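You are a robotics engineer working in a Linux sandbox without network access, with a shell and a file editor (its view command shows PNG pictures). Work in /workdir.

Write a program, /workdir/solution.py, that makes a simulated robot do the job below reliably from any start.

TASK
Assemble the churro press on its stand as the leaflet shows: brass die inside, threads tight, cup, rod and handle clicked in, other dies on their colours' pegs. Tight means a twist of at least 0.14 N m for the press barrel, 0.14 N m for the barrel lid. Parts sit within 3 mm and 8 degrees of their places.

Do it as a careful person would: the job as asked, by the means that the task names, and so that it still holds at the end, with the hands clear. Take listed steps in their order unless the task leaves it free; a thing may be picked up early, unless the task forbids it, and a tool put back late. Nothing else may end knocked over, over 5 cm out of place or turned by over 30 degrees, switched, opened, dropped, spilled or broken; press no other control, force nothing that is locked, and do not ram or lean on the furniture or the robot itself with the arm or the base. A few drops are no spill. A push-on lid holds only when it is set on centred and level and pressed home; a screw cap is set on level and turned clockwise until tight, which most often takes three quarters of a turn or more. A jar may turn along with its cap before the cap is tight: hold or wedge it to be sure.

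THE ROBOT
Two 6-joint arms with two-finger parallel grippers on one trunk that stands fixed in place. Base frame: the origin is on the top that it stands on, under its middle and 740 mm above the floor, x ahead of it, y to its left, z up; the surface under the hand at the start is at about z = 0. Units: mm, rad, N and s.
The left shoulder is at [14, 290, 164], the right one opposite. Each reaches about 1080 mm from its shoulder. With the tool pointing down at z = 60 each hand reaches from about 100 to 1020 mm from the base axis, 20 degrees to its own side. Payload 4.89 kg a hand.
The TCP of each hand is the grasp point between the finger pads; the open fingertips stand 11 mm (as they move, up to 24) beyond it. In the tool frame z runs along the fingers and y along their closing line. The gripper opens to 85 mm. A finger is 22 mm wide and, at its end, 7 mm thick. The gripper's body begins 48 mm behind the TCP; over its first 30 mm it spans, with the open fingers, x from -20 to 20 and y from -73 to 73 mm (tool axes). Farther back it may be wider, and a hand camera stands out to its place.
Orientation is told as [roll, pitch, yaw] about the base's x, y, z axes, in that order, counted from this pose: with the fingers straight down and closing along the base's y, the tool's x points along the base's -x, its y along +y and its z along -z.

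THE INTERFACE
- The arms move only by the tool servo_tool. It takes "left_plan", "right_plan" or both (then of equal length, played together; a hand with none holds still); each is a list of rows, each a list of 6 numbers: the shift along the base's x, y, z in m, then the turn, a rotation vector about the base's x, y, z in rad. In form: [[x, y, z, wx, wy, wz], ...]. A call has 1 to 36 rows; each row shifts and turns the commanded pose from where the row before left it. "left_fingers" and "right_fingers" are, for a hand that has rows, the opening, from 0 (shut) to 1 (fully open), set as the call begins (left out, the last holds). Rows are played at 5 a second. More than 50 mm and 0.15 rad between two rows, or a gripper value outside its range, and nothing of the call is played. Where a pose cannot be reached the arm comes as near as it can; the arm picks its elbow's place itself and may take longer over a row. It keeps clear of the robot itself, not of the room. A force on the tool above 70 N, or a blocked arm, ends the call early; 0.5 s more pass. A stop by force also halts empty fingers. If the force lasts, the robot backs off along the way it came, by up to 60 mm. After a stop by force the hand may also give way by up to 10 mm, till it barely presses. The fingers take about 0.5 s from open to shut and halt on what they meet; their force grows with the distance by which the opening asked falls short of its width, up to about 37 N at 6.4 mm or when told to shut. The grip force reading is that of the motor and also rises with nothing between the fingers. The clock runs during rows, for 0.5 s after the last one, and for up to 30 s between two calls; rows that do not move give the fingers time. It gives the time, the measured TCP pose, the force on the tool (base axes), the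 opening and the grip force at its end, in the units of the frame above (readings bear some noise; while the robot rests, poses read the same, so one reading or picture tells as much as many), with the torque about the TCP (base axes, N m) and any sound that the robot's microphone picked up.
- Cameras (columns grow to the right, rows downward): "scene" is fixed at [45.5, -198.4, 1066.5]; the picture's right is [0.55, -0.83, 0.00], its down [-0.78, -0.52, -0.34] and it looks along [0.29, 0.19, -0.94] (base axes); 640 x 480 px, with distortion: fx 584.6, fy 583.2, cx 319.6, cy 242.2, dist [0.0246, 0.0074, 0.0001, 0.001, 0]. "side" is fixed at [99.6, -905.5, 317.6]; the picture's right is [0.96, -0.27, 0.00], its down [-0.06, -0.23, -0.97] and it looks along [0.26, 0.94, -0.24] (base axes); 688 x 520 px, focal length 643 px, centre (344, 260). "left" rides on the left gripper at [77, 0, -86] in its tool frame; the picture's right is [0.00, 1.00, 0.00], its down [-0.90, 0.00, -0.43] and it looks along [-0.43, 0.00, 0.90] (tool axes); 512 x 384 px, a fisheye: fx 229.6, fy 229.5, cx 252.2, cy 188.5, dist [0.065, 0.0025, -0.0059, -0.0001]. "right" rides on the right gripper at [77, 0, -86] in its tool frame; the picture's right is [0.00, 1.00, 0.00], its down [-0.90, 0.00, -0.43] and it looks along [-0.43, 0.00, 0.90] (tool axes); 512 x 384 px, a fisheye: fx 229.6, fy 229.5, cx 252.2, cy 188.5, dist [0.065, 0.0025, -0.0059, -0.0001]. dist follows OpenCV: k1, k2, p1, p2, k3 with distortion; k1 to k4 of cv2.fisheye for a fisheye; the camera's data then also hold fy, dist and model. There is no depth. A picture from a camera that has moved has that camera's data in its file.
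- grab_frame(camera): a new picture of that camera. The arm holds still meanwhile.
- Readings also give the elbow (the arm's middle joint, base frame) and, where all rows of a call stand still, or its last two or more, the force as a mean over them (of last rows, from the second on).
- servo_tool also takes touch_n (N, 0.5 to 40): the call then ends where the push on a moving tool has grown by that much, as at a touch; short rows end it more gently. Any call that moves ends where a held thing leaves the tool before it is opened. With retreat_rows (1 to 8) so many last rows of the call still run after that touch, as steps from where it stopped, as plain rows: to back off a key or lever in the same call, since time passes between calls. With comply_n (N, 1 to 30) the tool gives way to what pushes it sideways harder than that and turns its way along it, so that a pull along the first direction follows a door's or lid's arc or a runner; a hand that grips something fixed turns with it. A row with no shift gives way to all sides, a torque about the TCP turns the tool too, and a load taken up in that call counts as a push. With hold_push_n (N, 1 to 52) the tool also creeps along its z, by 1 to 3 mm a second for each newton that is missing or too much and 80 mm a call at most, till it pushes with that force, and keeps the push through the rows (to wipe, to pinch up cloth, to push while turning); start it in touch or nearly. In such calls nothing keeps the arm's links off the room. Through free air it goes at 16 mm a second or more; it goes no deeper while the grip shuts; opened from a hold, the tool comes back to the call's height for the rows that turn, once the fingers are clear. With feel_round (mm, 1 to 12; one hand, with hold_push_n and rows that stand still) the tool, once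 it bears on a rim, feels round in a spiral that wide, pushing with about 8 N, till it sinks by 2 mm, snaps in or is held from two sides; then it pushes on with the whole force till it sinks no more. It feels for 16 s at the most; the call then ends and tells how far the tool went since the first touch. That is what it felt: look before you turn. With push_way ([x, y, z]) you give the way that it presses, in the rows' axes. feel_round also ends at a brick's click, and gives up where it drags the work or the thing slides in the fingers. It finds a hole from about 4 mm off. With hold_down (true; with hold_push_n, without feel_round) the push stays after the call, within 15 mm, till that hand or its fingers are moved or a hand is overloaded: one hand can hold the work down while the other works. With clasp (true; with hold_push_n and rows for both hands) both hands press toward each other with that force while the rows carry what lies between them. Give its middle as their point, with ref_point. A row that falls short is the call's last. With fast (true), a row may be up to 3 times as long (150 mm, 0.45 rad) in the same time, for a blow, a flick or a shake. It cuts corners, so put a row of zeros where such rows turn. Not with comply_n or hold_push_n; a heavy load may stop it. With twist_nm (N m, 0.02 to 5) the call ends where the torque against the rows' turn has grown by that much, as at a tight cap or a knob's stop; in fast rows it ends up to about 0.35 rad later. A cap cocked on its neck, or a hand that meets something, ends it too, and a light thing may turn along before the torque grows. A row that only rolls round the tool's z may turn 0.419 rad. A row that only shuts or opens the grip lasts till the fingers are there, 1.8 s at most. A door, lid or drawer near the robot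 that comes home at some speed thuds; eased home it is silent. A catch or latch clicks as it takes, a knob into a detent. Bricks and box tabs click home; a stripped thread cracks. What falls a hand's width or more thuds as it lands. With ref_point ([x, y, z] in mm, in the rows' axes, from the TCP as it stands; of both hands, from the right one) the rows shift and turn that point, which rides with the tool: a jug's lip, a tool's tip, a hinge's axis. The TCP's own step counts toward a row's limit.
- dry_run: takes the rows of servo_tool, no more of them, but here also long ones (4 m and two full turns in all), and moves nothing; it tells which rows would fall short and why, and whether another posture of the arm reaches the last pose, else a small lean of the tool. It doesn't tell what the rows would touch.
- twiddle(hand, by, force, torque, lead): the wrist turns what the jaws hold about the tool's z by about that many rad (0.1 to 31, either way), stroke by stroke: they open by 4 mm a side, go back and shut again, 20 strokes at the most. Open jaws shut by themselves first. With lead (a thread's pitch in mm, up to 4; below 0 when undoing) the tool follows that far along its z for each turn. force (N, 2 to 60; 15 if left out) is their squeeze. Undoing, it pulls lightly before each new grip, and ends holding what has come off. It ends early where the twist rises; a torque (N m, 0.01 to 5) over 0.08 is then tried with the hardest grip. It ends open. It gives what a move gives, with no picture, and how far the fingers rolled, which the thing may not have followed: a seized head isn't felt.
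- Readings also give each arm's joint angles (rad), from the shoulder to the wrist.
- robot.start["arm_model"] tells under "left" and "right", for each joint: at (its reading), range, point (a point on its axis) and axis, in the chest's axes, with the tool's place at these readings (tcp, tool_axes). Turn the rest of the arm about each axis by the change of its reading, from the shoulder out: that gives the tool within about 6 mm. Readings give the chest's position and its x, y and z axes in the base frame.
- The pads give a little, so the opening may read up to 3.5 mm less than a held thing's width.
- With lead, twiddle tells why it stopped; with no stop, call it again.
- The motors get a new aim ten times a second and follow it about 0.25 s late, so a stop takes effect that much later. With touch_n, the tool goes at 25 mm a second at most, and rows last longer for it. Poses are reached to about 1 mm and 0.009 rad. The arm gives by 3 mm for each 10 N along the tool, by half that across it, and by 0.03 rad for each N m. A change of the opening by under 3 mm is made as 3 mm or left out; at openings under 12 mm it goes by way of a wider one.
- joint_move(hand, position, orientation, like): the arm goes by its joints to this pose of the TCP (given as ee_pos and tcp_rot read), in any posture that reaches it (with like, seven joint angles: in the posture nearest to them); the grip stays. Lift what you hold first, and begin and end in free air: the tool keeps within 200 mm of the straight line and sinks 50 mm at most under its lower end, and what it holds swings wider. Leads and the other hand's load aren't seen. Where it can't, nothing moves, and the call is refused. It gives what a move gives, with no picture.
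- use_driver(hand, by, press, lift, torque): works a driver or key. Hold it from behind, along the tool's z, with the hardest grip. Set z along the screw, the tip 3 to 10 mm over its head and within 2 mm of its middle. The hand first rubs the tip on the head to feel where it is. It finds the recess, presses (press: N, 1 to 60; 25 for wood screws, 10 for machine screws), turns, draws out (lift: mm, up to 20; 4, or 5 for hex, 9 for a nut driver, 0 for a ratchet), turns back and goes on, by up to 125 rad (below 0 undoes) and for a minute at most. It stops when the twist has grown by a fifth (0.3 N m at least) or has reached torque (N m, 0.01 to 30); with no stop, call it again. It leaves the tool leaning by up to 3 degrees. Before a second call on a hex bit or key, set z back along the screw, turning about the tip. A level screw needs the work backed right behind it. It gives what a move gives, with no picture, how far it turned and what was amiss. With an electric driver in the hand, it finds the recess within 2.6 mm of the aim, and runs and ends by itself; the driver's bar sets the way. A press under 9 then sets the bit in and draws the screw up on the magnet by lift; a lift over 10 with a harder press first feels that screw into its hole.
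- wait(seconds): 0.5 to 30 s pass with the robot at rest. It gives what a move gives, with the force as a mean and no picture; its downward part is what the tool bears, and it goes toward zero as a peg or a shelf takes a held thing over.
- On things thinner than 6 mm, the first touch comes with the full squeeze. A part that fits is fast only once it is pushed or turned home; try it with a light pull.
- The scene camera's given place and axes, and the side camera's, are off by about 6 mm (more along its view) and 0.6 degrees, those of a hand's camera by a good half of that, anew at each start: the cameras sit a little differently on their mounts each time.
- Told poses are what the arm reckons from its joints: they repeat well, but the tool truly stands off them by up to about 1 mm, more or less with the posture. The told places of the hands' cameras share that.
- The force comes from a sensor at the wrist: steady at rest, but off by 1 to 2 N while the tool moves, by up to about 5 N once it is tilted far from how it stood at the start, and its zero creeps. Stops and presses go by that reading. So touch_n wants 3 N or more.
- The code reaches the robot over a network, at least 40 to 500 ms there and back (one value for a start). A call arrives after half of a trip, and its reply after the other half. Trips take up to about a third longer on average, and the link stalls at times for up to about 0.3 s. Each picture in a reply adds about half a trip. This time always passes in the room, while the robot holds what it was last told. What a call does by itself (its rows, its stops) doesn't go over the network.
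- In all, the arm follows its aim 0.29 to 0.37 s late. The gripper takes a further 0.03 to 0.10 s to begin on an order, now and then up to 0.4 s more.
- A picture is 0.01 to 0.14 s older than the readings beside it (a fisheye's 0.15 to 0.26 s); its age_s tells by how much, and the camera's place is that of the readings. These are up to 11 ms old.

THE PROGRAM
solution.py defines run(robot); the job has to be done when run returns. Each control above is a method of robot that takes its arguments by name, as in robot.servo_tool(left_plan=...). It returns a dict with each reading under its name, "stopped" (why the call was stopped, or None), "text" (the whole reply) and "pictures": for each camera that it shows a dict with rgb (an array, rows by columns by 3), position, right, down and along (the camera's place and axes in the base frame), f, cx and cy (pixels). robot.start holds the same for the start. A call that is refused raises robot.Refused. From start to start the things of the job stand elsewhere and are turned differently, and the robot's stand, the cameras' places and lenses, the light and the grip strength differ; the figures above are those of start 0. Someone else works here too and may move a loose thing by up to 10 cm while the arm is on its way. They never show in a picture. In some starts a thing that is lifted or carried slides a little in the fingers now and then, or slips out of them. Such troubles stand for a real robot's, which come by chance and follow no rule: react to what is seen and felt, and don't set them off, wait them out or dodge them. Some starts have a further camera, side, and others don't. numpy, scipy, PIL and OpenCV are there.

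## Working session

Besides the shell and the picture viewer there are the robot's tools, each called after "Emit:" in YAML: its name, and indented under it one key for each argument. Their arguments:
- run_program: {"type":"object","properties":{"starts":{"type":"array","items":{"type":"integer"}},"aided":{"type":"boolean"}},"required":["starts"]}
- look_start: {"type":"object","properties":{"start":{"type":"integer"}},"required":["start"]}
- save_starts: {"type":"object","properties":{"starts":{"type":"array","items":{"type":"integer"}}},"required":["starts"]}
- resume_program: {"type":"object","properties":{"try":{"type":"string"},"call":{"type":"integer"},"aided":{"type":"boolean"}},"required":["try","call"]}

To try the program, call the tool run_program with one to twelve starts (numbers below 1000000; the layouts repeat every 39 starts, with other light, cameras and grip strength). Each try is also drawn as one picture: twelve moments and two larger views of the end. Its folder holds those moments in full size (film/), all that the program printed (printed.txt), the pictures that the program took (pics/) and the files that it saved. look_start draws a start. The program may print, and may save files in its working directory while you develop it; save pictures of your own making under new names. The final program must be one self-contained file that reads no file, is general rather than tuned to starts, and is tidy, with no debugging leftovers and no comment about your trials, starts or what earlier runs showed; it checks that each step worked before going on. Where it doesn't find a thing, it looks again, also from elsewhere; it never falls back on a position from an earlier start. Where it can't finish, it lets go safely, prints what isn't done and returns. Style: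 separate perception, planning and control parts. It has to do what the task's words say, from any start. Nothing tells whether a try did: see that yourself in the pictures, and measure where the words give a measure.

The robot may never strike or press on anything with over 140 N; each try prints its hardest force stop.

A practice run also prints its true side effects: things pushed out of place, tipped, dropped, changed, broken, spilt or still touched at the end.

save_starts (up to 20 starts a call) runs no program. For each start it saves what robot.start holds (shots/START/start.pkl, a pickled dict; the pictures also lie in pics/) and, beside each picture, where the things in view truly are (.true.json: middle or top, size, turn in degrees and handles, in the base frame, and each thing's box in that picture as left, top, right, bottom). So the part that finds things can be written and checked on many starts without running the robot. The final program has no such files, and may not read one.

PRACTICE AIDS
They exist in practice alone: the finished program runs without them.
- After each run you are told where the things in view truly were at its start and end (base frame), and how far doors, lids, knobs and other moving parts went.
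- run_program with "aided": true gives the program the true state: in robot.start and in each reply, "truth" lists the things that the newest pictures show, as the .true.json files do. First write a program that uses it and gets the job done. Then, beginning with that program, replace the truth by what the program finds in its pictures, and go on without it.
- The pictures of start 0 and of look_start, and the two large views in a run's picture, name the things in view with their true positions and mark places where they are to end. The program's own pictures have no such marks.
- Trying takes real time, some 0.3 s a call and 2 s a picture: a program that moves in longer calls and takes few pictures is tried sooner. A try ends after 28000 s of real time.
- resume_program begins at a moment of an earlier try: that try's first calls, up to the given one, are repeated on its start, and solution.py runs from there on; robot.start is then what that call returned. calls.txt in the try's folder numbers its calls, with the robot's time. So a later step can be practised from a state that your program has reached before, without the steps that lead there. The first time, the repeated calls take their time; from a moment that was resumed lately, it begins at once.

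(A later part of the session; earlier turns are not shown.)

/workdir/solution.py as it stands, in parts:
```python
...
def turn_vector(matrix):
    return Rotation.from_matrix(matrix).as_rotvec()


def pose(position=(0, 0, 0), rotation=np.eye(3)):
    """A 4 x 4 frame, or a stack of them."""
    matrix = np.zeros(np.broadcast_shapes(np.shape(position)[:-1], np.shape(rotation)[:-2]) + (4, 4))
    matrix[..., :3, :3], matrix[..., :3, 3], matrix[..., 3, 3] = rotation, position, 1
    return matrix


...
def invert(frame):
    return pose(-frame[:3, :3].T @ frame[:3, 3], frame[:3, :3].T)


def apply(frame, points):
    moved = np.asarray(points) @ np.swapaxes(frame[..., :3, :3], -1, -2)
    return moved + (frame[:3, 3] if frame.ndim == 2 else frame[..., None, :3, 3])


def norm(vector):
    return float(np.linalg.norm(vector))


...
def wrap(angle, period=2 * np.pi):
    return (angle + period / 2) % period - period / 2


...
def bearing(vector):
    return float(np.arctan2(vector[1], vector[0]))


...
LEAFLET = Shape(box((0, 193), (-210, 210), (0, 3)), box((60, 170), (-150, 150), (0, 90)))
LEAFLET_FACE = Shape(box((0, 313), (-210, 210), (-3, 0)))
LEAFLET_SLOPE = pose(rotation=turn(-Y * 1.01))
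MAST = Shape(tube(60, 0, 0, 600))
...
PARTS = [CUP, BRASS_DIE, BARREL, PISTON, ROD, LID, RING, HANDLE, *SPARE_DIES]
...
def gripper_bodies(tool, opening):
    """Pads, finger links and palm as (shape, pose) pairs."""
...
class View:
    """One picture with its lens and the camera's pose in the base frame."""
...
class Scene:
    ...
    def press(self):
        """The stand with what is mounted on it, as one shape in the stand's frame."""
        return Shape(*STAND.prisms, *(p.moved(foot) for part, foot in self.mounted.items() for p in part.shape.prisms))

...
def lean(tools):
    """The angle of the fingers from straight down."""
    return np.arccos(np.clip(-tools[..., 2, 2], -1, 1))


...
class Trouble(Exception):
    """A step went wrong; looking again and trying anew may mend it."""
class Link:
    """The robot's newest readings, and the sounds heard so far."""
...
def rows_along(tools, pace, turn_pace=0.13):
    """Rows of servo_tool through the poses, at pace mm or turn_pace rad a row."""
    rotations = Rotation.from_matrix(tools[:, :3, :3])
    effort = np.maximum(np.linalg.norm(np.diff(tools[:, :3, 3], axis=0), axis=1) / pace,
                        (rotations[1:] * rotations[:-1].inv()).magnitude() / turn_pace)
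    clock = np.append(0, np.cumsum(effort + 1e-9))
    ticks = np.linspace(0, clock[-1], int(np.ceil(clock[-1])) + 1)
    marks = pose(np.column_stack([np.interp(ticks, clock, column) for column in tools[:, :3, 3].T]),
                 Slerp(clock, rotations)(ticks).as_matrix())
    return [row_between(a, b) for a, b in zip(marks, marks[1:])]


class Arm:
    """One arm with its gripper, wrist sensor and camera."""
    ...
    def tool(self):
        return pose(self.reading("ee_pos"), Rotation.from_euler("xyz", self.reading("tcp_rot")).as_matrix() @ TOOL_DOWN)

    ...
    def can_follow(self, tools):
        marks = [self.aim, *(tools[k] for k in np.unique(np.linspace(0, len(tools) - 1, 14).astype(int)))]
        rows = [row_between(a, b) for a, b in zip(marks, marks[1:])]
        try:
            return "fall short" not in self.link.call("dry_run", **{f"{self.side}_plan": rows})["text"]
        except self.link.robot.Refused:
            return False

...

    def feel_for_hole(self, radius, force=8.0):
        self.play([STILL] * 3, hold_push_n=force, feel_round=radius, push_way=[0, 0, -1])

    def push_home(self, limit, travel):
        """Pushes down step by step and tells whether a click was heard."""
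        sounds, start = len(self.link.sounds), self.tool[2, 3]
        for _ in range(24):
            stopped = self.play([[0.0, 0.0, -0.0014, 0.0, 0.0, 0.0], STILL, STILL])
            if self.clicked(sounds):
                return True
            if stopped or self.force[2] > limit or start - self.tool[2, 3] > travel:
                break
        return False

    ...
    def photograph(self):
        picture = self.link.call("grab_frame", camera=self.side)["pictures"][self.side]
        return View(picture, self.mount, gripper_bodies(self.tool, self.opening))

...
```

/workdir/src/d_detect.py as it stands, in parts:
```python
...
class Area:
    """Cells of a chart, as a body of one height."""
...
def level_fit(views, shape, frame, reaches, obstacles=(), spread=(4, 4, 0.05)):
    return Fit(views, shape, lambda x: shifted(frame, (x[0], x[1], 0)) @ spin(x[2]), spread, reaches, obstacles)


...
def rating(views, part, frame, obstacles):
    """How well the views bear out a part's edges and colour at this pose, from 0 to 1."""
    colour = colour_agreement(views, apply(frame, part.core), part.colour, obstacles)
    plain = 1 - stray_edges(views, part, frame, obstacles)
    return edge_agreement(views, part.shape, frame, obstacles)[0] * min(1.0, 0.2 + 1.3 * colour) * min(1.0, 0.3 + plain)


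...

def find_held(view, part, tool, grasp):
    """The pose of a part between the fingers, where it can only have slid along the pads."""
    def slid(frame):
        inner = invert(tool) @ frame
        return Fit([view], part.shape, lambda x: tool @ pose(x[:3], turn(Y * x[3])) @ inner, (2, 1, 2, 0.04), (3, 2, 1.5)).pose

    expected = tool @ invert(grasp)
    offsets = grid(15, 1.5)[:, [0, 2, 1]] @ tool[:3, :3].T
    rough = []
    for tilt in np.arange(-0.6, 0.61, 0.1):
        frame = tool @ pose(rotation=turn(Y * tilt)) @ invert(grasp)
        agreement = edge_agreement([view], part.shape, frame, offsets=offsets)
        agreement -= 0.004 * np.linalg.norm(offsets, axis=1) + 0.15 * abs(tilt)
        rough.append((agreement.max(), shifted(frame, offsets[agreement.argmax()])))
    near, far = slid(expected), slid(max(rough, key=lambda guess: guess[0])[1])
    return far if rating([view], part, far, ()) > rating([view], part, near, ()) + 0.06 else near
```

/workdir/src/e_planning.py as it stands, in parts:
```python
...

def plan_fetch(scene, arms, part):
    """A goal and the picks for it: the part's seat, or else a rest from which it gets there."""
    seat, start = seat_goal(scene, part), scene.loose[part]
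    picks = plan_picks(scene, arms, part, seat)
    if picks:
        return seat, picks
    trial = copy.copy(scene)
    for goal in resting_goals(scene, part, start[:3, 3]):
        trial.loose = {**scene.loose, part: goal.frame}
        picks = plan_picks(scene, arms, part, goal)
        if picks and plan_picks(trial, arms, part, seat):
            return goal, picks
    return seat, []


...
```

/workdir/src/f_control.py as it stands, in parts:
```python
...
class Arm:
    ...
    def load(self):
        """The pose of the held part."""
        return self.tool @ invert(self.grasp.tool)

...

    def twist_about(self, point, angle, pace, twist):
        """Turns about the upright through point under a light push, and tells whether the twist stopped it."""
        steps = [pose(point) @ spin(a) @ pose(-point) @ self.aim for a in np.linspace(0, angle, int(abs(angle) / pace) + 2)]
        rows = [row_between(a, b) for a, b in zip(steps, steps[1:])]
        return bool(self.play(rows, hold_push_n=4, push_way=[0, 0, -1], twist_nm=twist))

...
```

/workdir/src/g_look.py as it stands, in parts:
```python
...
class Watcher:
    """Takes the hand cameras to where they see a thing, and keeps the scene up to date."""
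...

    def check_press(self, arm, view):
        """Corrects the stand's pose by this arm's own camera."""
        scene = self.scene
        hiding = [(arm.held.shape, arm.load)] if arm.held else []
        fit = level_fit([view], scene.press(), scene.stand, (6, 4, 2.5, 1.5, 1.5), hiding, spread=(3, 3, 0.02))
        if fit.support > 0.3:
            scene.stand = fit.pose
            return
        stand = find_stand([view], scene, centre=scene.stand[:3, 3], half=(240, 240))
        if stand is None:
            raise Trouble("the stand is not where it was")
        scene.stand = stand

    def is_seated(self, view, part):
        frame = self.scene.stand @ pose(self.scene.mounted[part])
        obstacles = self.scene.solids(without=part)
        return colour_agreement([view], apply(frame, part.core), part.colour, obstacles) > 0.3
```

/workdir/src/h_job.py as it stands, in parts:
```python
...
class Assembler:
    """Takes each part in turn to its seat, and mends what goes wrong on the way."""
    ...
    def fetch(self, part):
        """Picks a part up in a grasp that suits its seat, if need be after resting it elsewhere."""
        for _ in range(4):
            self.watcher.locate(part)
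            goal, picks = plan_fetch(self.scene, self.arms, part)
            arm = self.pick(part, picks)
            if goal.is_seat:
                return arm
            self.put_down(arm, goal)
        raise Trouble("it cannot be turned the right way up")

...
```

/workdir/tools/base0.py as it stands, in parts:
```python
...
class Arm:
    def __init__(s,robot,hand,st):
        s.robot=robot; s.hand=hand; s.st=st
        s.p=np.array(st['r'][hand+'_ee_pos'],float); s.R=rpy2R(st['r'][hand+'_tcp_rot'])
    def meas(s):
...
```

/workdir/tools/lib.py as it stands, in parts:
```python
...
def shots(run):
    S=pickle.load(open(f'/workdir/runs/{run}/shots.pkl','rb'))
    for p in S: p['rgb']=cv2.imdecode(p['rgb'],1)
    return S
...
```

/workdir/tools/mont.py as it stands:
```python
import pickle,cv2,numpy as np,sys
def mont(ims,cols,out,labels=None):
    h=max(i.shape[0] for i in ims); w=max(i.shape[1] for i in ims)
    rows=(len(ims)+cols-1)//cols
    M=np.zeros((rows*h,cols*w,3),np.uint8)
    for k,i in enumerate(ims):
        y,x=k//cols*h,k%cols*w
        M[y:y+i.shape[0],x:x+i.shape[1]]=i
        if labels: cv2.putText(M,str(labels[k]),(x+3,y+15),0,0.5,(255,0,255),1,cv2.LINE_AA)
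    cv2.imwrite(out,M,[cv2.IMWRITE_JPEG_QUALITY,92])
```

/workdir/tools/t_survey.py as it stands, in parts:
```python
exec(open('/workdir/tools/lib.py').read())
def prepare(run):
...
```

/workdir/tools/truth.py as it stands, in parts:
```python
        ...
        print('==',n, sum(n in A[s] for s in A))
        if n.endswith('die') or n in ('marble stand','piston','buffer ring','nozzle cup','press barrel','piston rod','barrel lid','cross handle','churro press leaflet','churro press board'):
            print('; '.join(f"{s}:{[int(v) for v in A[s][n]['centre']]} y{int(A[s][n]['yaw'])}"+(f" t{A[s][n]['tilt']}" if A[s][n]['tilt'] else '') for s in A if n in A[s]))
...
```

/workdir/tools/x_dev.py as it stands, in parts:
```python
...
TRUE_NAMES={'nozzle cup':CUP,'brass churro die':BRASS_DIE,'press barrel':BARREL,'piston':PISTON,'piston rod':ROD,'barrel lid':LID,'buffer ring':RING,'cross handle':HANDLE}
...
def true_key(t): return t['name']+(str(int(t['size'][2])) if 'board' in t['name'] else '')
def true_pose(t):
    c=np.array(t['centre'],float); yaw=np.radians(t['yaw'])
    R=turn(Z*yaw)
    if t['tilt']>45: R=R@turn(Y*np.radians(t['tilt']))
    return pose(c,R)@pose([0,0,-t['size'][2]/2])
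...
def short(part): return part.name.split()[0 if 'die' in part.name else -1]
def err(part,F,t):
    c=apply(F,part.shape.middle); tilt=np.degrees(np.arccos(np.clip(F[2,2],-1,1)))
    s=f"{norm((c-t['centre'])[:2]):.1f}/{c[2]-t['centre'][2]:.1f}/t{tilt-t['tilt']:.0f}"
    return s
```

```bash
cd /workdir; cat > tools/x_run.py <<'E'

# ---- tracing (development only)
import sys, os, traceback
T={}; SHOTS=[]; LOG=open('trace.txt','w',buffering=1); CALLS=open('rows.txt','w',buffering=1); J={}; NAME={p:k for k,p in TRUE_NAMES.items()}; NCALL=[0]
def say(*a):
    print(f"{NCALL[0]:4d} {J['job'].link.readings['clock']:6.0f}" if 'job' in J else '',*a,file=LOG)
_print=print
def print(*a,**k):
    _print(*a,**k)
    if 'file' not in k: say('!!',*a)
def take_truth(L):
    for t in L or ():
        k=true_key(t); held=[a.held for a in J['job'].arms] if 'job' in J else []
        if k in T and 'size' in t and norm(np.subtract(t['centre'],T[k]['centre']))>4 and J.get('part') is not TRUE_NAMES.get(k,0): say('MOVED',k,T[k]['centre'],t['centre'])
        T[k]=t
_call=Link.call
def call(self,control,**a):
    NCALL[0]+=1
    r=_call(self,control,**a); take_truth(r.get('truth'))
    if control=='servo_tool':
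        s='left' if 'left_plan' in a else 'right'; R=self.readings
        _print(NCALL[0],R['clock'],s[0],len(a[s+'_plan']),{k:v for k,v in a.items() if 'plan' not in k} or '',R[s+'_ee_pos'],R[s+'_tcp_rot'],'F',R[s+'_contact_force'],'T',R[s+'_wrist_torque'],'w',R[s+'_grip_width'],(r['stopped'] or '')[:90],r.get('heard') or '',r['text'][-160:].replace('\n',' ') if 'feel_round' in a else '',file=CALLS)
        if r.get('heard'): say('   heard',r['heard'])
    elif control=='dry_run' and 'fall short' in r['text']: say('   dry:',r['text'][:200].replace('\n',' '))
    return r
Link.call=call
def photograph(self):
    r=self.link.call('grab_frame',camera=self.side); p=dict(r['pictures'][self.side]); sc=J['job'].scene
    p.update(tool=self.tool,w=self.opening,side=self.side,tag=sys._getframe(1).f_code.co_name,part=getattr(J.get('part'),'name',None),truth=dict(T),mount=self.mount,call=NCALL[0],
             held=self.held and self.held.name,grasp=self.held and self.grasp.tool,stand=sc.stand,mounted={k.name:v for k,v in sc.mounted.items()},loose={k.name:v for k,v in sc.loose.items()})
    p['rgb']=cv2.imencode('.png',p['rgb'],[cv2.IMWRITE_PNG_COMPRESSION,1])[1]
    with open('shots.pkl','ab') as f: pickle.dump(p,f)
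    return View(r['pictures'][self.side],self.mount,gripper_bodies(self.tool,self.opening))
Arm.photograph=photograph
def after(owner,name,fn):
    g=owner if isinstance(owner,dict) else None
    f=g[name] if g else getattr(owner,name)
    def w(*a,**k):
        t=time.process_time(); r=f(*a,**k)
        try: s=fn(r,*a,**k)
        except Exception as e: s='trace error '+repr(e)
        if s is not None: say(name,s,f'[{time.process_time()-t:.0f}s]' if time.process_time()-t>3 else '')
        return r
    if g: g[name]=w
    else: setattr(owner,name,w)
def terr(part,F):
    if NAME[part] not in T: return ''
    t=T[NAME[part]]; d=apply(F,part.shape.middle)-t['centre']
    s=f"d{np.round(d,1)} tilt {np.degrees(np.arccos(np.clip(F[2,2],-1,1))):.1f}/{t['tilt']}"
    if part.order: s+=f" yaw {np.degrees(wrap(bearing(F[:3,0])-np.radians(t['yaw']),2*np.pi/part.order)):.1f}"
    return s
def serr(F):
    if 'marble stand' not in T: return ''
    t=T['marble stand']; return f"d{np.round(F[:2,3]-t['centre'][:2],1)} yaw {np.degrees(wrap(bearing(F[:3,0])-np.radians(t['yaw']))):.1f}"
def seat_off(part):
    if NAME[part] not in T: return ''
    t=T[NAME[part]]; return f"true off {np.round(np.subtract(t['centre'],apply(true_pose(T['marble stand']),part.seat+part.shape.middle)),1)} tilt {t['tilt']}"
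def st(a): return f"{a.side} F{np.round(a.force,1)} tw {a.twist:.2f} w {a.opening:.1f}"+(f" foot {a.load[2,3]:.1f}" if a.held else '')
G=globals()
after(Watcher,'survey',lambda r,w: serr(w.scene.stand)+f' boards {len(w.scene.boards)} fix {len(w.scene.fixtures)} | '+' | '.join(f"{short(p)} {w.scene.ratings[p]:.2f} {err(p,w.scene.loose[p],T[NAME[p]]) if NAME[p] in T else ''}" if p in w.scene.loose else short(p)+' NONE' for p in PARTS))
after(Watcher,'search',lambda r,w,shift: ' | '.join(f"{short(p)} {w.scene.ratings[p]:.2f} {err(p,w.scene.loose[p],T[NAME[p]]) if NAME[p] in T else ''}" for p in w.scene.loose))
after(Watcher,'missed',lambda r,*a: [p.name for p in r] or None)
after(Watcher,'locate',lambda r,w,p: f"{p.name} {w.scene.ratings[p]:.2f} at {np.round(w.scene.loose[p][:3,3])} {terr(p,w.scene.loose[p])}")
after(Watcher,'confirm',lambda r,w,a,p: f"{r} {a.side} {terr(p,w.scene.loose[p])}")
after(G,'plan_fetch',lambda r,sc,arms,p: f"seat {r[0].is_seat} n {len(r[1])}"+(f" {r[1][0][0].side} w {r[1][0][1].width} lean {np.degrees(lean(sc.loose[p]@r[1][0][1].tool)):.0f}/{np.degrees(lean(r[0].frame@r[1][0][1].tool)):.0f} tcp {np.round(r[1][0][1].tool[:3,3],1)}" if r[1] else ''))
after(G,'find_held',lambda r,v,p,tool,g: f"slid {np.round(apply(invert(tool),apply(r,p.shape.middle))-apply(invert(g),p.shape.middle),1)} rot {np.degrees(turn_vector((invert(tool)@r@g)[:3,:3]))[1]:.1f} rating {rating([v],p,r,()):.2f} plan {terr(p,tool@invert(g))} fit {terr(p,r)}")
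after(Watcher,'check_press',lambda r,w,a,v: serr(w.scene.stand)+f" sup {level_fit([v],w.scene.press(),w.scene.stand,(1.5,),[(a.held.shape,a.load)] if a.held else [],(.1,.1,1e-4)).support:.2f}")
after(Watcher,'is_seated',lambda r,w,v,p: f"{r} {seat_off(p)}")
after(Assembler,'hover',lambda r,j,a,g: f"{r is not None} lean {np.degrees(lean(a.tool)):.0f} {seat_off(a.held)}")
after(Assembler,'grip',lambda r,j,a,t,w,o: st(a)+f" off {np.round(a.tool[:3,3]-t[:3,3],1)}")
after(Assembler,'put_down',lambda r,*a: 'done')
after(Assembler,'screw',lambda r,j,p: seat_off(p))
after(Assembler,'press',lambda r,j,p: seat_off(p))
after(Arm,'touch',lambda r,a,*b,**k: f"{r} {st(a)}" if r or a.held else None)
after(Arm,'feel_for_hole',lambda r,a,*b,**k: st(a))
after(Arm,'push_home',lambda r,a,*b,**k: f"{r} {st(a)}")
after(Arm,'twist_about',lambda r,a,p,ang,*b,**k: f"{r} {ang:.2f} roll {a.roll:.2f} z {a.tool[2,3]:.1f} {st(a)}")
after(Arm,'tighten',lambda r,a,*b,**k: f"{r} roll {a.roll:.2f} {st(a)}")
after(Arm,'travel',lambda r,a,goal,*b,**k: None if r else f"no route {a.side} {np.round(a.aim[:3,3])} -> {np.round(goal[:3,3])}")
_init=Assembler.__init__
def init(self,robot): _init(self,robot); J['job']=self; take_truth(robot.start.get('truth'))
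Assembler.__init__=init
def dump_state(job):
    sc=job.scene; n=lambda d:{k.name:v for k,v in d.items()}
    pickle.dump(dict(call=NCALL[0],stand=sc.stand,boards=sc.boards,leaflet=sc.fixtures[1][1] if len(sc.fixtures)>1 else None,areas=[vars(sc.clutter[0][0]),vars(sc.beyond)],loose=n(sc.loose),mounted=n(sc.mounted),tumbled=[p.name for p in sc.tumbled],done=[p.name for p in job.done],mounts=[a.mount for a in job.arms],aims=[a.aim for a in job.arms],T=T),open(f"state_{short(J['part'])}.pkl",'wb'))
_mount=Assembler.mount
def mount(self,part):
    if part in self.done: return True
    J['part']=part; dump_state(self); say('=====',part.name,f'cpu {time.process_time():.0f}'); r=_mount(self,part)
    if part.name==os.environ.get('STOP',STOP): raise Trouble('stop for today')
    return r
Assembler.mount=mount
STOP=RESUME=None
_survey=Watcher.survey
def survey(self):
    if not RESUME: return _survey(self)
    load_state(pickle.load(open(RESUME,'rb')),self.scene,J['job'])
Watcher.survey=survey
E
cat >> tools/x_dev.py <<'E'
BY={p.name:p for p in PARTS}
def load_state(S,sc,job=None):
    sc.stand,sc.boards=S['stand'],S['boards']; sc.fixtures=[(MAST,pose())]+([(LEAFLET,S['leaflet']),(LEAFLET_FACE,S['leaflet']@LEAFLET_SLOPE)] if S['leaflet'] is not None else [])
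    A=[Area.__new__(Area) for _ in range(2)]
    for a,v in zip(A,S['areas']): a.__dict__.update(v)
    sc.clutter,sc.beyond=[(A[0],pose())],A[1]
    sc.loose={BY[k]:v for k,v in S['loose'].items()}; sc.mounted={BY[k]:v for k,v in S['mounted'].items()}; sc.tumbled={BY[k] for k in S['tumbled']}
    if job:
        job.done={BY[k] for k in S['done']}; T.update(S['T']); NCALL[0]=S['call']
        for a,m,aim in zip(job.arms,S['mounts'],S['aims']): a.mount=m; a.aim=aim
    return sc
E
cat > tools/xb.sh <<'E'
#!/bin/bash
# builds a traced program: all of src, the dev helpers, then the arguments as lines
cd /workdir; cat src/*.py tools/x_dev.py tools/x_run.py > solution.py; for l in "$@"; do echo "$l" >> solution.py; done; python3 -m py_compile solution.py
E
python3 - <<'E'
s=open('/workdir/tools/lib.py').read()
s=s.replace("""    S=pickle.load(open(f'/workdir/runs/{run}/shots.pkl','rb'))
""","""    S=[]; f=open(f'/workdir/runs/{run}/shots.pkl','rb')
    while True:
        try: p=pickle.load(f)
        except Exception: break
        S+=p if isinstance(p,list) else [p]
""")
open('/workdir/tools/lib.py','w').write(s)
E
tools/xb.sh; head -5 runs/017_start1/calls.txt; grep -c dry runs/017_start1/calls.txt
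```

```text
1 1.0 s servo_tool
2 2.0 s servo_tool
3 2.2 s dry_run
4 6.7 s servo_tool
5 6.9 s dry_run
54
```

Emit:
run_program:
  starts: [0,1,4]
  aided: true

```text
start 0: the program ran to its end; ended at 1479 s after 736 calls; force stops 2, the hardest at 92 N; side effects: none; picture: runs/018_start0/film.png
truly, at the start (base frame, mm): marble stand middle [227.0, 86.0, 19.0], turned 170.0 degrees; red churro die middle [109.0, 231.0, 7.0], turned 157.0 degrees; green churro die middle [309.0, 210.0, 13.0], turned 81.0 degrees; blue churro die middle [264.0, 408.0, 15.0], turned -167.0 degrees; black churro die middle [325.0, 345.0, 15.0], turned -90.0 degrees; brass churro die middle [399.0, 280.0, 15.0], turned 47.0 degrees; piston middle [319.0, -332.0, 21.0], turned -38.0 degrees; buffer ring middle [306.0, -418.0, 16.0], turned -173.0 degrees; nozzle cup middle [425.0, 355.0, 23.0], turned -90.0 degrees; press barrel middle [471.0, -321.0, 35.0], turned -29.0 degrees; piston rod middle [442.0, -395.0, 76.0], turned -93.0 degrees; barrel lid middle [370.0, -223.0, 17.0], turned -81.0 degrees; cross handle middle [256.0, -206.0, 19.0], turned 26.0 degrees; churro press leaflet middle [620.0, 20.0, 133.0], turned -90.0 degrees; churro press board middle [352.0, -315.0, 10.0], turned -93.0 degrees; yellow t-shirt middle [608.0, 435.0, 36.0], its own corners (two of the hem, then the upper outer ends) [[529.0, 430.0, 5.0], [601.0, 439.0, 5.0], [657.0, 336.0, 5.0], [553.0, 511.0, 5.0]], the middle of its top edge [692.0, 413.0, 9.0], 20% lying open
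truly, at the end (base frame, mm): marble stand middle [226.0, 85.0, 19.0], turned 169.0 degrees; red churro die middle [290.0, 38.0, 26.0], turned 147.0 degrees; green churro die middle [302.0, 105.0, 26.0], turned 24.0 degrees; blue churro die middle [149.0, 65.0, 26.0], turned -12.0 degrees; black churro die middle [162.0, 132.0, 26.0], turned 138.0 degrees; brass churro die middle [226.0, 86.0, 50.0], turned 7.0 degrees; piston middle [225.0, 86.0, 70.0], turned 35.0 degrees; buffer ring middle [225.0, 86.0, 164.0], turned -82.0 degrees; nozzle cup middle [226.0, 86.0, 34.0], turned -101.0 degrees; press barrel middle [226.0, 86.0, 94.0], turned -115.0 degrees; piston rod middle [225.0, 86.0, 139.0], turned -25.0 degrees; barrel lid middle [226.0, 86.0, 148.0], turned -43.0 degrees; cross handle middle [256.0, -206.0, 19.0], turned 26.0 degrees; yellow t-shirt middle [608.0, 435.0, 36.0], its own corners (two of the hem, then the upper outer ends) [[529.0, 430.0, 5.0], [601.0, 439.0, 5.0], [657.0, 336.0, 5.0], [553.0, 511.0, 5.0]], the middle of its top edge [692.0, 413.0, 9.0], 20% lying open; washing basin middle [605.0, 425.0, 30.0], turned -90.0 degrees; churro press board middle [352.0, -315.0, 10.0], turned -94.0 degrees
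brass die: it has moved
cross handle: there is no way to grip it
cross handle: there is no way to grip it
cross handle: there is no way to grip it
cross handle: there is no way to grip it
cross handle: there is no way to grip it
cross handle: there is no way to grip it
cross handle: there is no way to grip it
cross handle: there is no way to grip it
Not done: cross handle

start 1: the program ran to its end; ended at 2547 s after 1508 calls; force stops 0; side effects: none; picture: runs/018_start1/film.png
truly, at the start (base frame, mm): marble stand middle [323.0, -27.0, 19.0], turned 31.0 degrees; red churro die middle [191.0, 228.0, 7.0], turned -140.0 degrees; green churro die middle [379.0, 250.0, 15.0], turned -74.0 degrees; blue churro die middle [270.0, 348.0, 15.0], turned -95.0 degrees; black churro die middle [286.0, 408.0, 15.0], turned -73.0 degrees; brass churro die middle [462.0, 249.0, 15.0], turned -95.0 degrees; piston middle [398.0, -411.0, 21.0], turned -72.0 degrees; buffer ring middle [517.0, -407.0, 14.0], turned -172.0 degrees; nozzle cup middle [470.0, 339.0, 23.0], turned -95.0 degrees; press barrel middle [356.0, -325.0, 35.0], turned 98.0 degrees; piston rod middle [462.0, -398.0, 76.0], turned -94.0 degrees; barrel lid middle [392.0, -194.0, 15.0], turned -28.0 degrees; cross handle middle [291.0, -292.0, 19.0], turned -104.0 degrees; churro press leaflet middle [657.0, -7.0, 133.0], turned -89.0 degrees; churro press board middle [373.0, -316.0, 10.0], turned -94.0 degrees; churro press board middle [369.0, 329.0, 4.0], turned -95.0 degrees
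truly, at the end (base frame, mm): marble stand middle [323.0, -27.0, 19.0], turned 31.0 degrees; red churro die middle [280.0, 159.0, 7.0], turned -124.0 degrees; green churro die middle [381.0, 240.0, 15.0], turned -76.0 degrees; blue churro die middle [279.0, 321.0, 15.0], turned -108.0 degrees; black churro die middle [381.0, 401.0, 15.0], turned -72.0 degrees; brass churro die middle [323.0, -27.0, 50.0], turned -134.0 degrees; piston middle [322.0, -27.0, 70.0], turned -37.0 degrees; buffer ring middle [323.0, -27.0, 164.0], turned -95.0 degrees; nozzle cup middle [323.0, -27.0, 34.0], turned -150.0 degrees; press barrel middle [323.0, -27.0, 94.0], turned -104.0 degrees; piston rod middle [322.0, -27.0, 139.0], turned -65.0 degrees; barrel lid middle [323.0, -27.0, 148.0], turned -12.0 degrees; cross handle middle [322.0, -27.0, 207.0], turned 32.0 degrees; churro press board middle [369.0, 329.0, 4.0], turned -95.0 degrees; churro press board middle [373.0, -316.0, 10.0], turned -94.0 degrees; yellow t-shirt middle [668.0, 450.0, 36.0], its own corners (two of the hem, then the upper outer ends) [[589.0, 448.0, 5.0], [661.0, 455.0, 5.0], [714.0, 350.0, 5.0], [615.0, 528.0, 5.0]], the middle of its top edge [751.0, 425.0, 9.0], 20% lying open
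brass die: the fingers did not close on it
black die: it has to be gripped in another way
black die: it has to be gripped in another way
black die: it has to be gripped in another way
black die: it has to be gripped in another way
black die: it has to be gripped in another way
black die: it has to be gripped in another way
black die: it has to be gripped in another way
black die: it has to be gripped in another way
blue die: it has to be gripped in another way
blue die: it has to be gripped in another way
blue die: it has to be gripped in another way
blue die: it has to be gripped in another way
blue die: it has to be gripped in another way
blue die: it has to be gripped in another way
blue die: it has to be gripped in another way
blue die: it has to be gripped in another way
green die: it has to be gripped in another way
green die: it has to be gripped in another way
green die: it has to be gripped in another way
green die: it has to be gripped in another way
green die: it has to be gripped in another way
green die: it has to be gripped in another way
green die: it has to be gripped in another way
green die: it has to be gripped in another way
red die: it has to be gripped in another way
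red die: it has to be gripped in another way
red die: it has to be gripped in another way
red die: it has to be gripped in another way
red die: it has to be gripped in another way
red die: it has to be gripped in another way
red die: it has to be gripped in another way
red die: it has to be gripped in another way
Not done: black die, blue die, green die, red die

start 4: the program ran to its end; ended at 2002 s after 883 calls; force stops 0; side effects: none; picture: runs/018_start4/film.png
truly, at the start (base frame, mm): marble stand middle [336.0, 18.0, 19.0], turned -164.0 degrees; red churro die middle [120.0, 184.0, 7.0], turned 0.0 degrees; green churro die middle [369.0, 210.0, 15.0], turned -8.0 degrees; blue churro die middle [217.0, 355.0, 15.0], turned 112.0 degrees; black churro die middle [299.0, 383.0, 15.0], turned -13.0 degrees; brass churro die middle [442.0, 156.0, 14.0], turned 179.0 degrees; piston middle [342.0, -489.0, 19.0], turned -174.0 degrees; buffer ring middle [433.0, -479.0, 16.0], turned 155.0 degrees; nozzle cup middle [429.0, 299.0, 23.0], turned -92.0 degrees; press barrel middle [463.0, -241.0, 32.0], turned 7.0 degrees; piston rod middle [420.0, -440.0, 76.0], turned -90.0 degrees; barrel lid middle [319.0, -284.0, 17.0], turned -27.0 degrees; cross handle middle [275.0, -419.0, 19.0], turned -91.0 degrees; churro press leaflet middle [635.0, -20.0, 133.0], turned -90.0 degrees; yellow t-shirt middle [613.0, 378.0, 36.0], its own corners (two of the hem, then the upper outer ends) [[534.0, 374.0, 5.0], [606.0, 382.0, 5.0], [661.0, 278.0, 5.0], [560.0, 455.0, 5.0]], the middle of its top edge [697.0, 354.0, 9.0], 20% lying open
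truly, at the end (base frame, mm): marble stand middle [335.0, 19.0, 19.0], turned -164.0 degrees; red churro die middle [413.0, 7.0, 26.0], turned 92.0 degrees; green churro die middle [394.0, 72.0, 26.0], turned -138.0 degrees; blue churro die middle [275.0, -33.0, 26.0], turned -31.0 degrees; black churro die middle [256.0, 32.0, 26.0], turned -162.0 degrees; brass churro die middle [335.0, 20.0, 51.0], turned 165.0 degrees; piston middle [335.0, 20.0, 71.0], turned -73.0 degrees; buffer ring middle [336.0, 20.0, 165.0], turned -117.0 degrees; nozzle cup middle [335.0, 19.0, 35.0], turned -163.0 degrees; press barrel middle [335.0, 19.0, 95.0], turned -140.0 degrees; piston rod middle [335.0, 20.0, 140.0], turned -28.0 degrees; barrel lid middle [335.0, 19.0, 149.0], turned 20.0 degrees; cross handle middle [379.0, -182.0, 11.0], turned -15.0 degrees; yellow t-shirt middle [613.0, 378.0, 36.0], its own corners (two of the hem, then the upper outer ends) [[534.0, 374.0, 5.0], [606.0, 382.0, 5.0], [661.0, 278.0, 5.0], [560.0, 455.0, 5.0]], the middle of its top edge [697.0, 354.0, 9.0], 20% lying open; churro press board middle [325.0, -365.0, 10.0], turned -90.0 degrees; washing basin middle [610.0, 368.0, 30.0], turned -91.0 degrees
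cross handle: it has to be gripped in another way
cross handle: it does not go onto its seat
cross handle: it does not go onto its seat
cross handle: it does not go onto its seat
cross handle: it does not go onto its seat
cross handle: it does not go onto its seat
cross handle: it does not go onto its seat
cross handle: it does not go onto its seat
blue die: it has to be gripped in another way
blue die: it does not go onto its seat
blue die: it does not go onto its seat
blue die: it does not go onto its seat
blue die: it does not go onto its seat
green die: the fingers did not close on it
green die: it does not go onto its seat
Not done: cross handle
```

```bash
cd /workdir; cut -c1-210 runs/018_start0/trace.txt | awk '!/cross handle/ || n++<6' | head -150
```

```text
  58     78 survey d[0.5 0.2] yaw -0.1 boards 2 fix 3 | cup 0.62 0.7/0.0/t0 | brass 0.58 0.9/0.0/t0 | barrel 0.60 0.4/-2.3/t1 | piston 0.53 1.5/0.0/t0 | rod 0.37 1.4/-0.5/t0 | lid 0.81 1.1/-0.5/t0 | ring 0.65 1
  58     78 ===== nozzle cup cpu 26
  70    106 locate nozzle cup 0.59 at [424. 356.   8.] d[-0.8  0.7  0. ] tilt 0.0/0 yaw 24.0 
  70    106 plan_fetch seat True n 155 left w 58 lean 0/0 tcp [ 0.  0. 32.] 
  74    113 confirm True left d[-0.6  0.8  0. ] tilt 0.0/0 yaw 24.0 
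  83    125 grip left F[-0.5 -0.9 -0.2] tw -0.03 w 57.0 off [ 0.2 -0.3 -0.3] 
  89    133 find_held slid [-0.3 -0.2 -0.2] rot -0.6 rating 0.51 plan d[ 0.2  0.4 -0.2] tilt 0.1/0 yaw 24.7 fit d[ 0.2  0.  -0. ] tilt 0.7/0 yaw 24.7 
  89    133 check_press d[0.3 0. ] yaw -0.1 sup 0.61 
  92    137 hover True lean 1 true off [ 0. -1. 16.] tilt 1 
  94    140 touch True left F[-0.7 -0.9  1.7] tw -0.02 w 57.0 foot 30.3 
  95    142 twist_about False -0.15 roll -0.62 z 61.8 left F[-0.7  0.4  4.2] tw 0.00 w 57.0 foot 30.1 
  96    146 twist_about False 0.30 roll -0.33 z 61.7 left F[-2.   0.4  6.7] tw -0.02 w 57.0 foot 30.0 
  97    151 feel_for_hole left F[-0.5 -0.8  1.8] tw -0.02 w 56.7 foot 29.3 
  98    158 twist_about True 0.60 roll 0.09 z 60.4 left F[-1.1 -1.5  1.6] tw -0.01 w 56.7 foot 28.7 
  99    161 twist_about True -1.50 roll -0.13 z 59.8 left F[ 0.  -0.9  2.3] tw -0.03 w 56.7 foot 28.1 
 100    169 feel_for_hole left F[-0.2 -0.8  2.3] tw -0.03 w 56.7 foot 18.7 
 106    177 push_home False left F[ 0.3  2.  -3. ] tw -0.06 w 56.7 foot 19.0 
 112    184 is_seated True true off [0. 0. 1.] tilt 0 
 116    187 check_press d[0. 0.] yaw 0.4 sup 0.67 
 119    192 touch True left F[ 0.4 -0.1 -0.1] tw -0.04 w 16.1 
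 126    201    heard snap
 126    201 push_home True left F[-3.7  2.1 25.5] tw 0.00 w 16.4 
 127    203 press true off [0. 0. 0.] tilt 0 
 127    203 ===== brass die cpu 30
 134    214 locate brass die 0.68 at [398. 281.   8.] d[-0.5  0.7  0. ] tilt 0.0/0 
 134    214 plan_fetch seat True n 38 left w 40.5 lean 0/0 tcp [ 0.   0.  29.6] 
 138    219 confirm False left d[-0.5  0.7  0. ] tilt 0.0/0 
 138    219 !! brass die: it has moved
 145    228 locate brass die 0.70 at [399. 281.   8.] d[-0.4  0.9  0. ] tilt 0.0/0 
 145    228 plan_fetch seat True n 38 left w 40.5 lean 0/0 tcp [ 0.   0.  29.6] 
 149    233 confirm True left d[-0.3  1.1  0. ] tilt 0.0/0 
 155    242 grip left F[ 0.2 -0.1 -0.6] tw 0.00 w 40.9 off [-0.4  0.2  0.1] 
 161    250 find_held slid [ 0.2  0.8 -0.7] rot 0.3 rating 0.59 plan d[ 0.8  0.3 -0.2] tilt 0.4/0 fit d[0.4 0.9 0.5] tilt 0.4/0 
 161    250 check_press d[-0.2  0.4] yaw 0.3 sup 0.73 
 164    253 hover True lean 0 true off [-1.  0. 13.] tilt 0 
 166    256 touch True left F[ 0.  -0.2  1.7] tw 0.01 w 40.9 foot 43.0 
 170    261 is_seated True true off [-1.  0.  0.] tilt 0 
 170    261 ===== press barrel cpu 34
 178    273 locate press barrel 0.69 at [ 423. -295.   37.] d[-0.3 -0.3 -1.8] tilt 93.9/93 
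 178    273 plan_fetch seat True n 38 right w 50.4 lean 44/50 tcp [ 6.9 -0.  66.6] 
 182    283 confirm True right d[-0.9  0.  -1.8] tilt 93.9/93 
 191    296 grip right F[-0.3  0.5  1. ] tw 0.01 w 50.4 off [ 0.8  0.1 -0. ] 
 197    305 find_held slid [ 1.2 -0.5 -0.3] rot -0.2 rating 0.49 plan d[ 1.8  0.9 -0.6] tilt 0.4/1 fit d[ 1.8 -0.3 -1.3] tilt 0.2/1 
 197    305 check_press d[ 0.9 -0.8] yaw 0.3 sup 0.51 
 200    309 hover True lean 50 true off [-1. -1. 26.] tilt 1 
 202    312    heard pop
 202    312 touch True right F[0.5 1.  3. ] tw 0.03 w 50.4 foot 44.9 
 205    316    heard snap
 208    319 is_seated True true off [0. 0. 6.] tilt 0 
 214    330 check_press d[0.3 0.4] yaw 0.3 sup 0.77 
 223    343 grip left F[-0.7 -0.2  3.8] tw -0.03 w 50.4 off [0.3 0.  0.6] 
 225    352 twist_about False -5.40 roll -2.70 z 147.9 left F[-3.9 -1.8  3.7] tw 0.05 w 50.4 
 233    377 twist_about False -5.40 roll -2.69 z 145.3 left F[ 0.  -0.1  3.2] tw 0.06 w 50.4 
 240    396 twist_about True -5.40 roll 1.00 z 144.0 left F[-0.1 -0.6 -0.2] tw -0.20 w 49.7 
 251    410 tighten True roll 0.87 left F[-0.3 -0.4  0.9] tw 0.56 w 49.7 
 254    414 screw true off [0. 0. 0.] tilt 0 
 254    414 ===== piston cpu 40
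 263    428 locate piston 0.55 at [ 320. -333.    8.] d[ 0.5 -0.6  0. ] tilt 0.0/0 
 263    428 plan_fetch seat True n 331 right w 19 lean 0/0 tcp [ 0.   0.  40.9] 
 267    433 confirm True right d[0.6 0.9 0. ] tilt 0.0/0 
 276    446 grip right F[0.4 0.3 0.2] tw 0.01 w 18.5 off [ 0.1  0.  -0.2] 
 282    455 find_held slid [-1.2 -0.2  1.1] rot -2.9 rating 0.22 plan d[-0.2 -0.1 -0.2] tilt 0.1/0 fit d[ 0.6 -1.1 -1.3] tilt 2.8/0 
 282    455 check_press d[ 1.3 -0.9] yaw -0.0 sup 0.65 
 285    457 find_held slid [ 0.1 -0.2  0. ] rot -0.5 rating 0.26 plan d[ 0.8 -0.4 -1.6] tilt 0.3/3 fit d[ 0.7 -0.4 -1.6] tilt 0.7/3 
 285    457 check_press d[ 1.2 -0.8] yaw -0.1 sup 0.71 
 288    461 hover True lean 3 true off [  0.   0. 100.] tilt 3 
 290    465 touch False right F[ 0.3 -0.5  0.1] tw 0.01 w 18.5 foot 134.6 
 295    470 is_seated False true off [1. 1. 0.] tilt 0 
 295    470 ===== piston rod cpu 43
 302    482 locate piston rod 0.48 at [ 442. -396.    8.] d[-0.4 -1.1 -0.5] tilt 0.0/0 
 302    482 plan_fetch seat True n 598 right w 12 lean 0/0 tcp [  0.    0.  125.5] 
 306    489 confirm True right d[-1.5 -1.8 -0.5] tilt 0.0/0 
 315    501 grip right F[ 0.2 -0.3 -0.4] tw -0.02 w 11.9 off [ 0.8 -0.3  0.8] 
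 321    512 find_held slid [-1.3 -1.5  0.5] rot -0.8 rating 0.09 plan d[ 0.5 -1.6 -0.3] tilt 0.1/0 fit d[ 1.9 -0.2 -0.8] tilt 0.8/0 
 321    512 check_press d[ 1.5 -0.7] yaw 0.0 sup 0.77 
 324    515 hover True lean 1 true off [ 0.   0.  85.5] tilt 1 
 326    524 touch True right F[0.  0.2 1.1] tw 0.01 w 11.9 foot 71.7 
 331    531    heard snap
 331    531 push_home True right F[-1.3 -2.  14.7] tw 0.02 w 11.9 foot 70.6 
 337    538 is_seated False true off [0.  0.  0.5] tilt 0 
 337    538 ===== barrel lid cpu 47
 344    550 locate barrel lid 0.82 at [ 371. -223.    8.] d[ 0.5  0.1 -0.5] tilt 0.0/0 
 344    550 plan_fetch seat True n 358 right w 59 lean 0/0 tcp [ 0.   0.  21.3] 
 348    556 confirm True right d[ 1.1  1.1 -0.5] tilt 0.0/0 
 357    569 grip right F[-0.3  0.1 -0.5] tw 0.00 w 58.1 off [ 0.5 -0.2 -0.6] 
 363    578 find_held slid [-0.5  0.4  0.3] rot 0.1 rating 0.50 plan d[0.2 0.9 0.2] tilt 0.3/0 fit d[ 0.6  0.4 -0.1] tilt 0.2/0 
 363    578 check_press d[ 1.4 -0.6] yaw 0.1 sup 0.75 
 366    582 hover True lean 0 true off [ 1.  -2.  74.5] tilt 0 
 368    589 touch True right F[-0.4  0.1  0.8] tw -0.01 w 58.1 foot 147.5 
 369    595 feel_for_hole right F[1.4 2.5 0.6] tw -0.01 w 58.1 foot 145.0 
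 375    602 is_seated True true off [-1.  -1.   6.5] tilt 0 
 381    613 check_press d[-0.5  0.3] yaw 0.1 sup 0.77 
 390    626 grip left F[ 0.1  0.7 -0.5] tw -0.01 w 58.4 off [ 0.3 -0.3  0.5] 
 392    635 twist_about False -5.40 roll -2.70 z 165.3 left F[-0.8  0.3  3.2] tw 0.03 w 58.4 
 400    660 twist_about False -5.40 roll -2.70 z 162.6 left F[-1.1  1.7  6.1] tw 0.04 w 58.8 
 407    679 twist_about True -5.40 roll 0.79 z 162.7 left F[ 1.2 -0.9  0.4] tw -0.20 w 58.8 
 420    695 tighten True roll 0.64 left F[ 0.  -1.1  0.2] tw 0.46 w 58.8 
 423    700 screw true off [-1.   0.   0.5] tilt 0 
 423    700 ===== buffer ring cpu 51
 434    715 locate buffer ring 0.58 at [ 306. -419.    8.] d[-0.3 -0.8  0. ] tilt 0.0/0 
 434    715 plan_fetch seat True n 473 right w 25.6 lean 10/10 tcp [ 3.5 -0.  27.7] 
 438    722 confirm True right d[1.2 0.1 0. ] tilt 0.0/0 
 447    734 grip right F[ 0.  -0.4  0.1] tw -0.02 w 25.2 off [0.2 0.8 0.7] 
 453    745 find_held slid [-0.1 -0.7  0.3] rot -1.3 rating 0.46 plan d[ 0.6  1.1 -0.4] tilt 0.5/1 fit d[-0.1  0.9 -0.7] tilt 1.3/1 
 453    745 check_press d[ 0.8 -0.8] yaw -0.1 sup 0.68 
 456    749 hover True lean 10 true off [ 0. -2. 56.] tilt 0 
 458    755 touch True right F[0.2 0.1 0.8] tw -0.01 w 25.2 foot 156.2 
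 462    760 is_seated True true off [ 0. -1.  0.] tilt 0 
 462    760 ===== cross handle cpu 55
 471    774 locate cross handle 0.38 at [485. 372.  -7.] d[226.2 578.  -15.4] tilt 13.3/0 yaw 64.0 
 471    774 plan_fetch seat True n 0 [48s]
 471    774 !! cross handle: there is no way to grip it
 495    846 locate cross handle 0.39 at [480. 401.   6.] d[226.7 607.   -2.2] tilt 12.8/0 yaw 64.2 [4s]
 495    846 plan_fetch seat True n 0 [50s]
 495    846 !! cross handle: there is no way to grip it
 503    891 locate cross handle 0.39 at [480. 392.   6.] d[226.6 597.8  -2.1] tilt 12.8/0 yaw 64.1 
 503    891 plan_fetch seat True n 0 [49s]
 511    936 plan_fetch seat True n 0 [50s]
 519    980 plan_fetch seat True n 0 [50s]
 525   1023 plan_fetch seat True n 0 [49s]
 533   1067 plan_fetch seat True n 0 [49s]
 579   1190 plan_fetch seat True n 0 [45s]
 579   1190 ===== black die cpu 466
 585   1228 locate black die 0.59 at [325. 346.   8.] d[-0.4  0.9  0. ] tilt 0.0/0 
 585   1228 plan_fetch seat True n 336 left w 40.5 lean 0/0 tcp [ 0.   0.  25.6] 
 589   1233 confirm True left d[-0.8  1.3  0. ] tilt 0.0/0 
 598   1246 grip left F[-0.5  0.6 -0.9] tw 0.02 w 40.9 off [-1.   0.  -0.5] 
 604   1256 find_held slid [ 0.2  0.8 -0.3] rot 0.5 rating 0.48 plan d[ 0.2 -1.  -0.5] tilt 0.1/0 fit d[ 0.4 -0.1 -0.2] tilt 0.4/0 
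 604   1256 check_press d[ 0.7 -0.3] yaw -0.1 sup 0.76 
 607   1259 hover True lean 1 true off [-0.  -0.1 29. ] tilt 1 
 609   1262 touch True left F[  6.   -1.  -13.3] tw 0.21 w 40.9 foot 46.1 
 610   1272 feel_for_hole left F[  6.   -1.1 -14.1] tw 0.21 w 40.9 foot 38.1 
 611   1279 feel_for_hole left F[  6.6  -0.6 -13.6] tw 0.20 w 40.9 foot 18.9 
 617   1286 is_seated True true off [-0.  -2.1  1. ] tilt 0 
 617   1286 ===== blue die cpu 468
 624   1298 locate blue die 0.73 at [263. 409.   8.] d[-0.7  0.5  0. ] tilt 0.0/0 
 624   1298 plan_fetch seat True n 168 left w 40.5 lean 10/10 tcp [ 2.8 -0.  26.8] 
 628   1303 confirm True left d[-1.2  0.4  0. ] tilt 0.0/0 
 637   1316 grip left F[-0.3 -1.2 -0.8] tw -0.01 w 40.9 off [0.3 0.7 0.4] 
 643   1328 find_held slid [-0.3 -0.8  0.6] rot -0.9 rating 0.65 plan d[1.2 1.  0.3] tilt 0.4/0 fit d[ 1.2  0.1 -0.2] tilt 1.0/0 
 643   1328 check_press d[ 1.9 -0.6] yaw 0.2 sup 0.49 
 646   1332 hover True lean 10 true off [ 0.4 -2.4 27. ] tilt 0 
 648   1335 touch True left F[-0.5 -0.6 -0.3] tw 0.01 w 40.9 foot 36.5 
 649   1338 feel_for_hole left F[-1.  -0.8  0.3] tw 0.02 w 40.9 foot 18.7 
 653   1343 is_seated True true off [ 0.4 -0.4  1. ] tilt 0 
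 653   1343 ===== green die cpu 471
 662   1357 locate green die 0.65 at [309. 213.   7.] d[-0.2  0.8  0.5] tilt 18.3/19 
 662   1357 plan_fetch seat True n 115 left w 40.5 lean 18/0 tcp [ 0.   0.  24.6] 
 666   1363 confirm True left d[-0.3  0.3  0.5] tilt 18.3/19 
 675   1376 grip left F[-0.8 -0.3 -0.4] tw -0.03 w 40.9 off [ 0.3 -0.  -0.2] 
```

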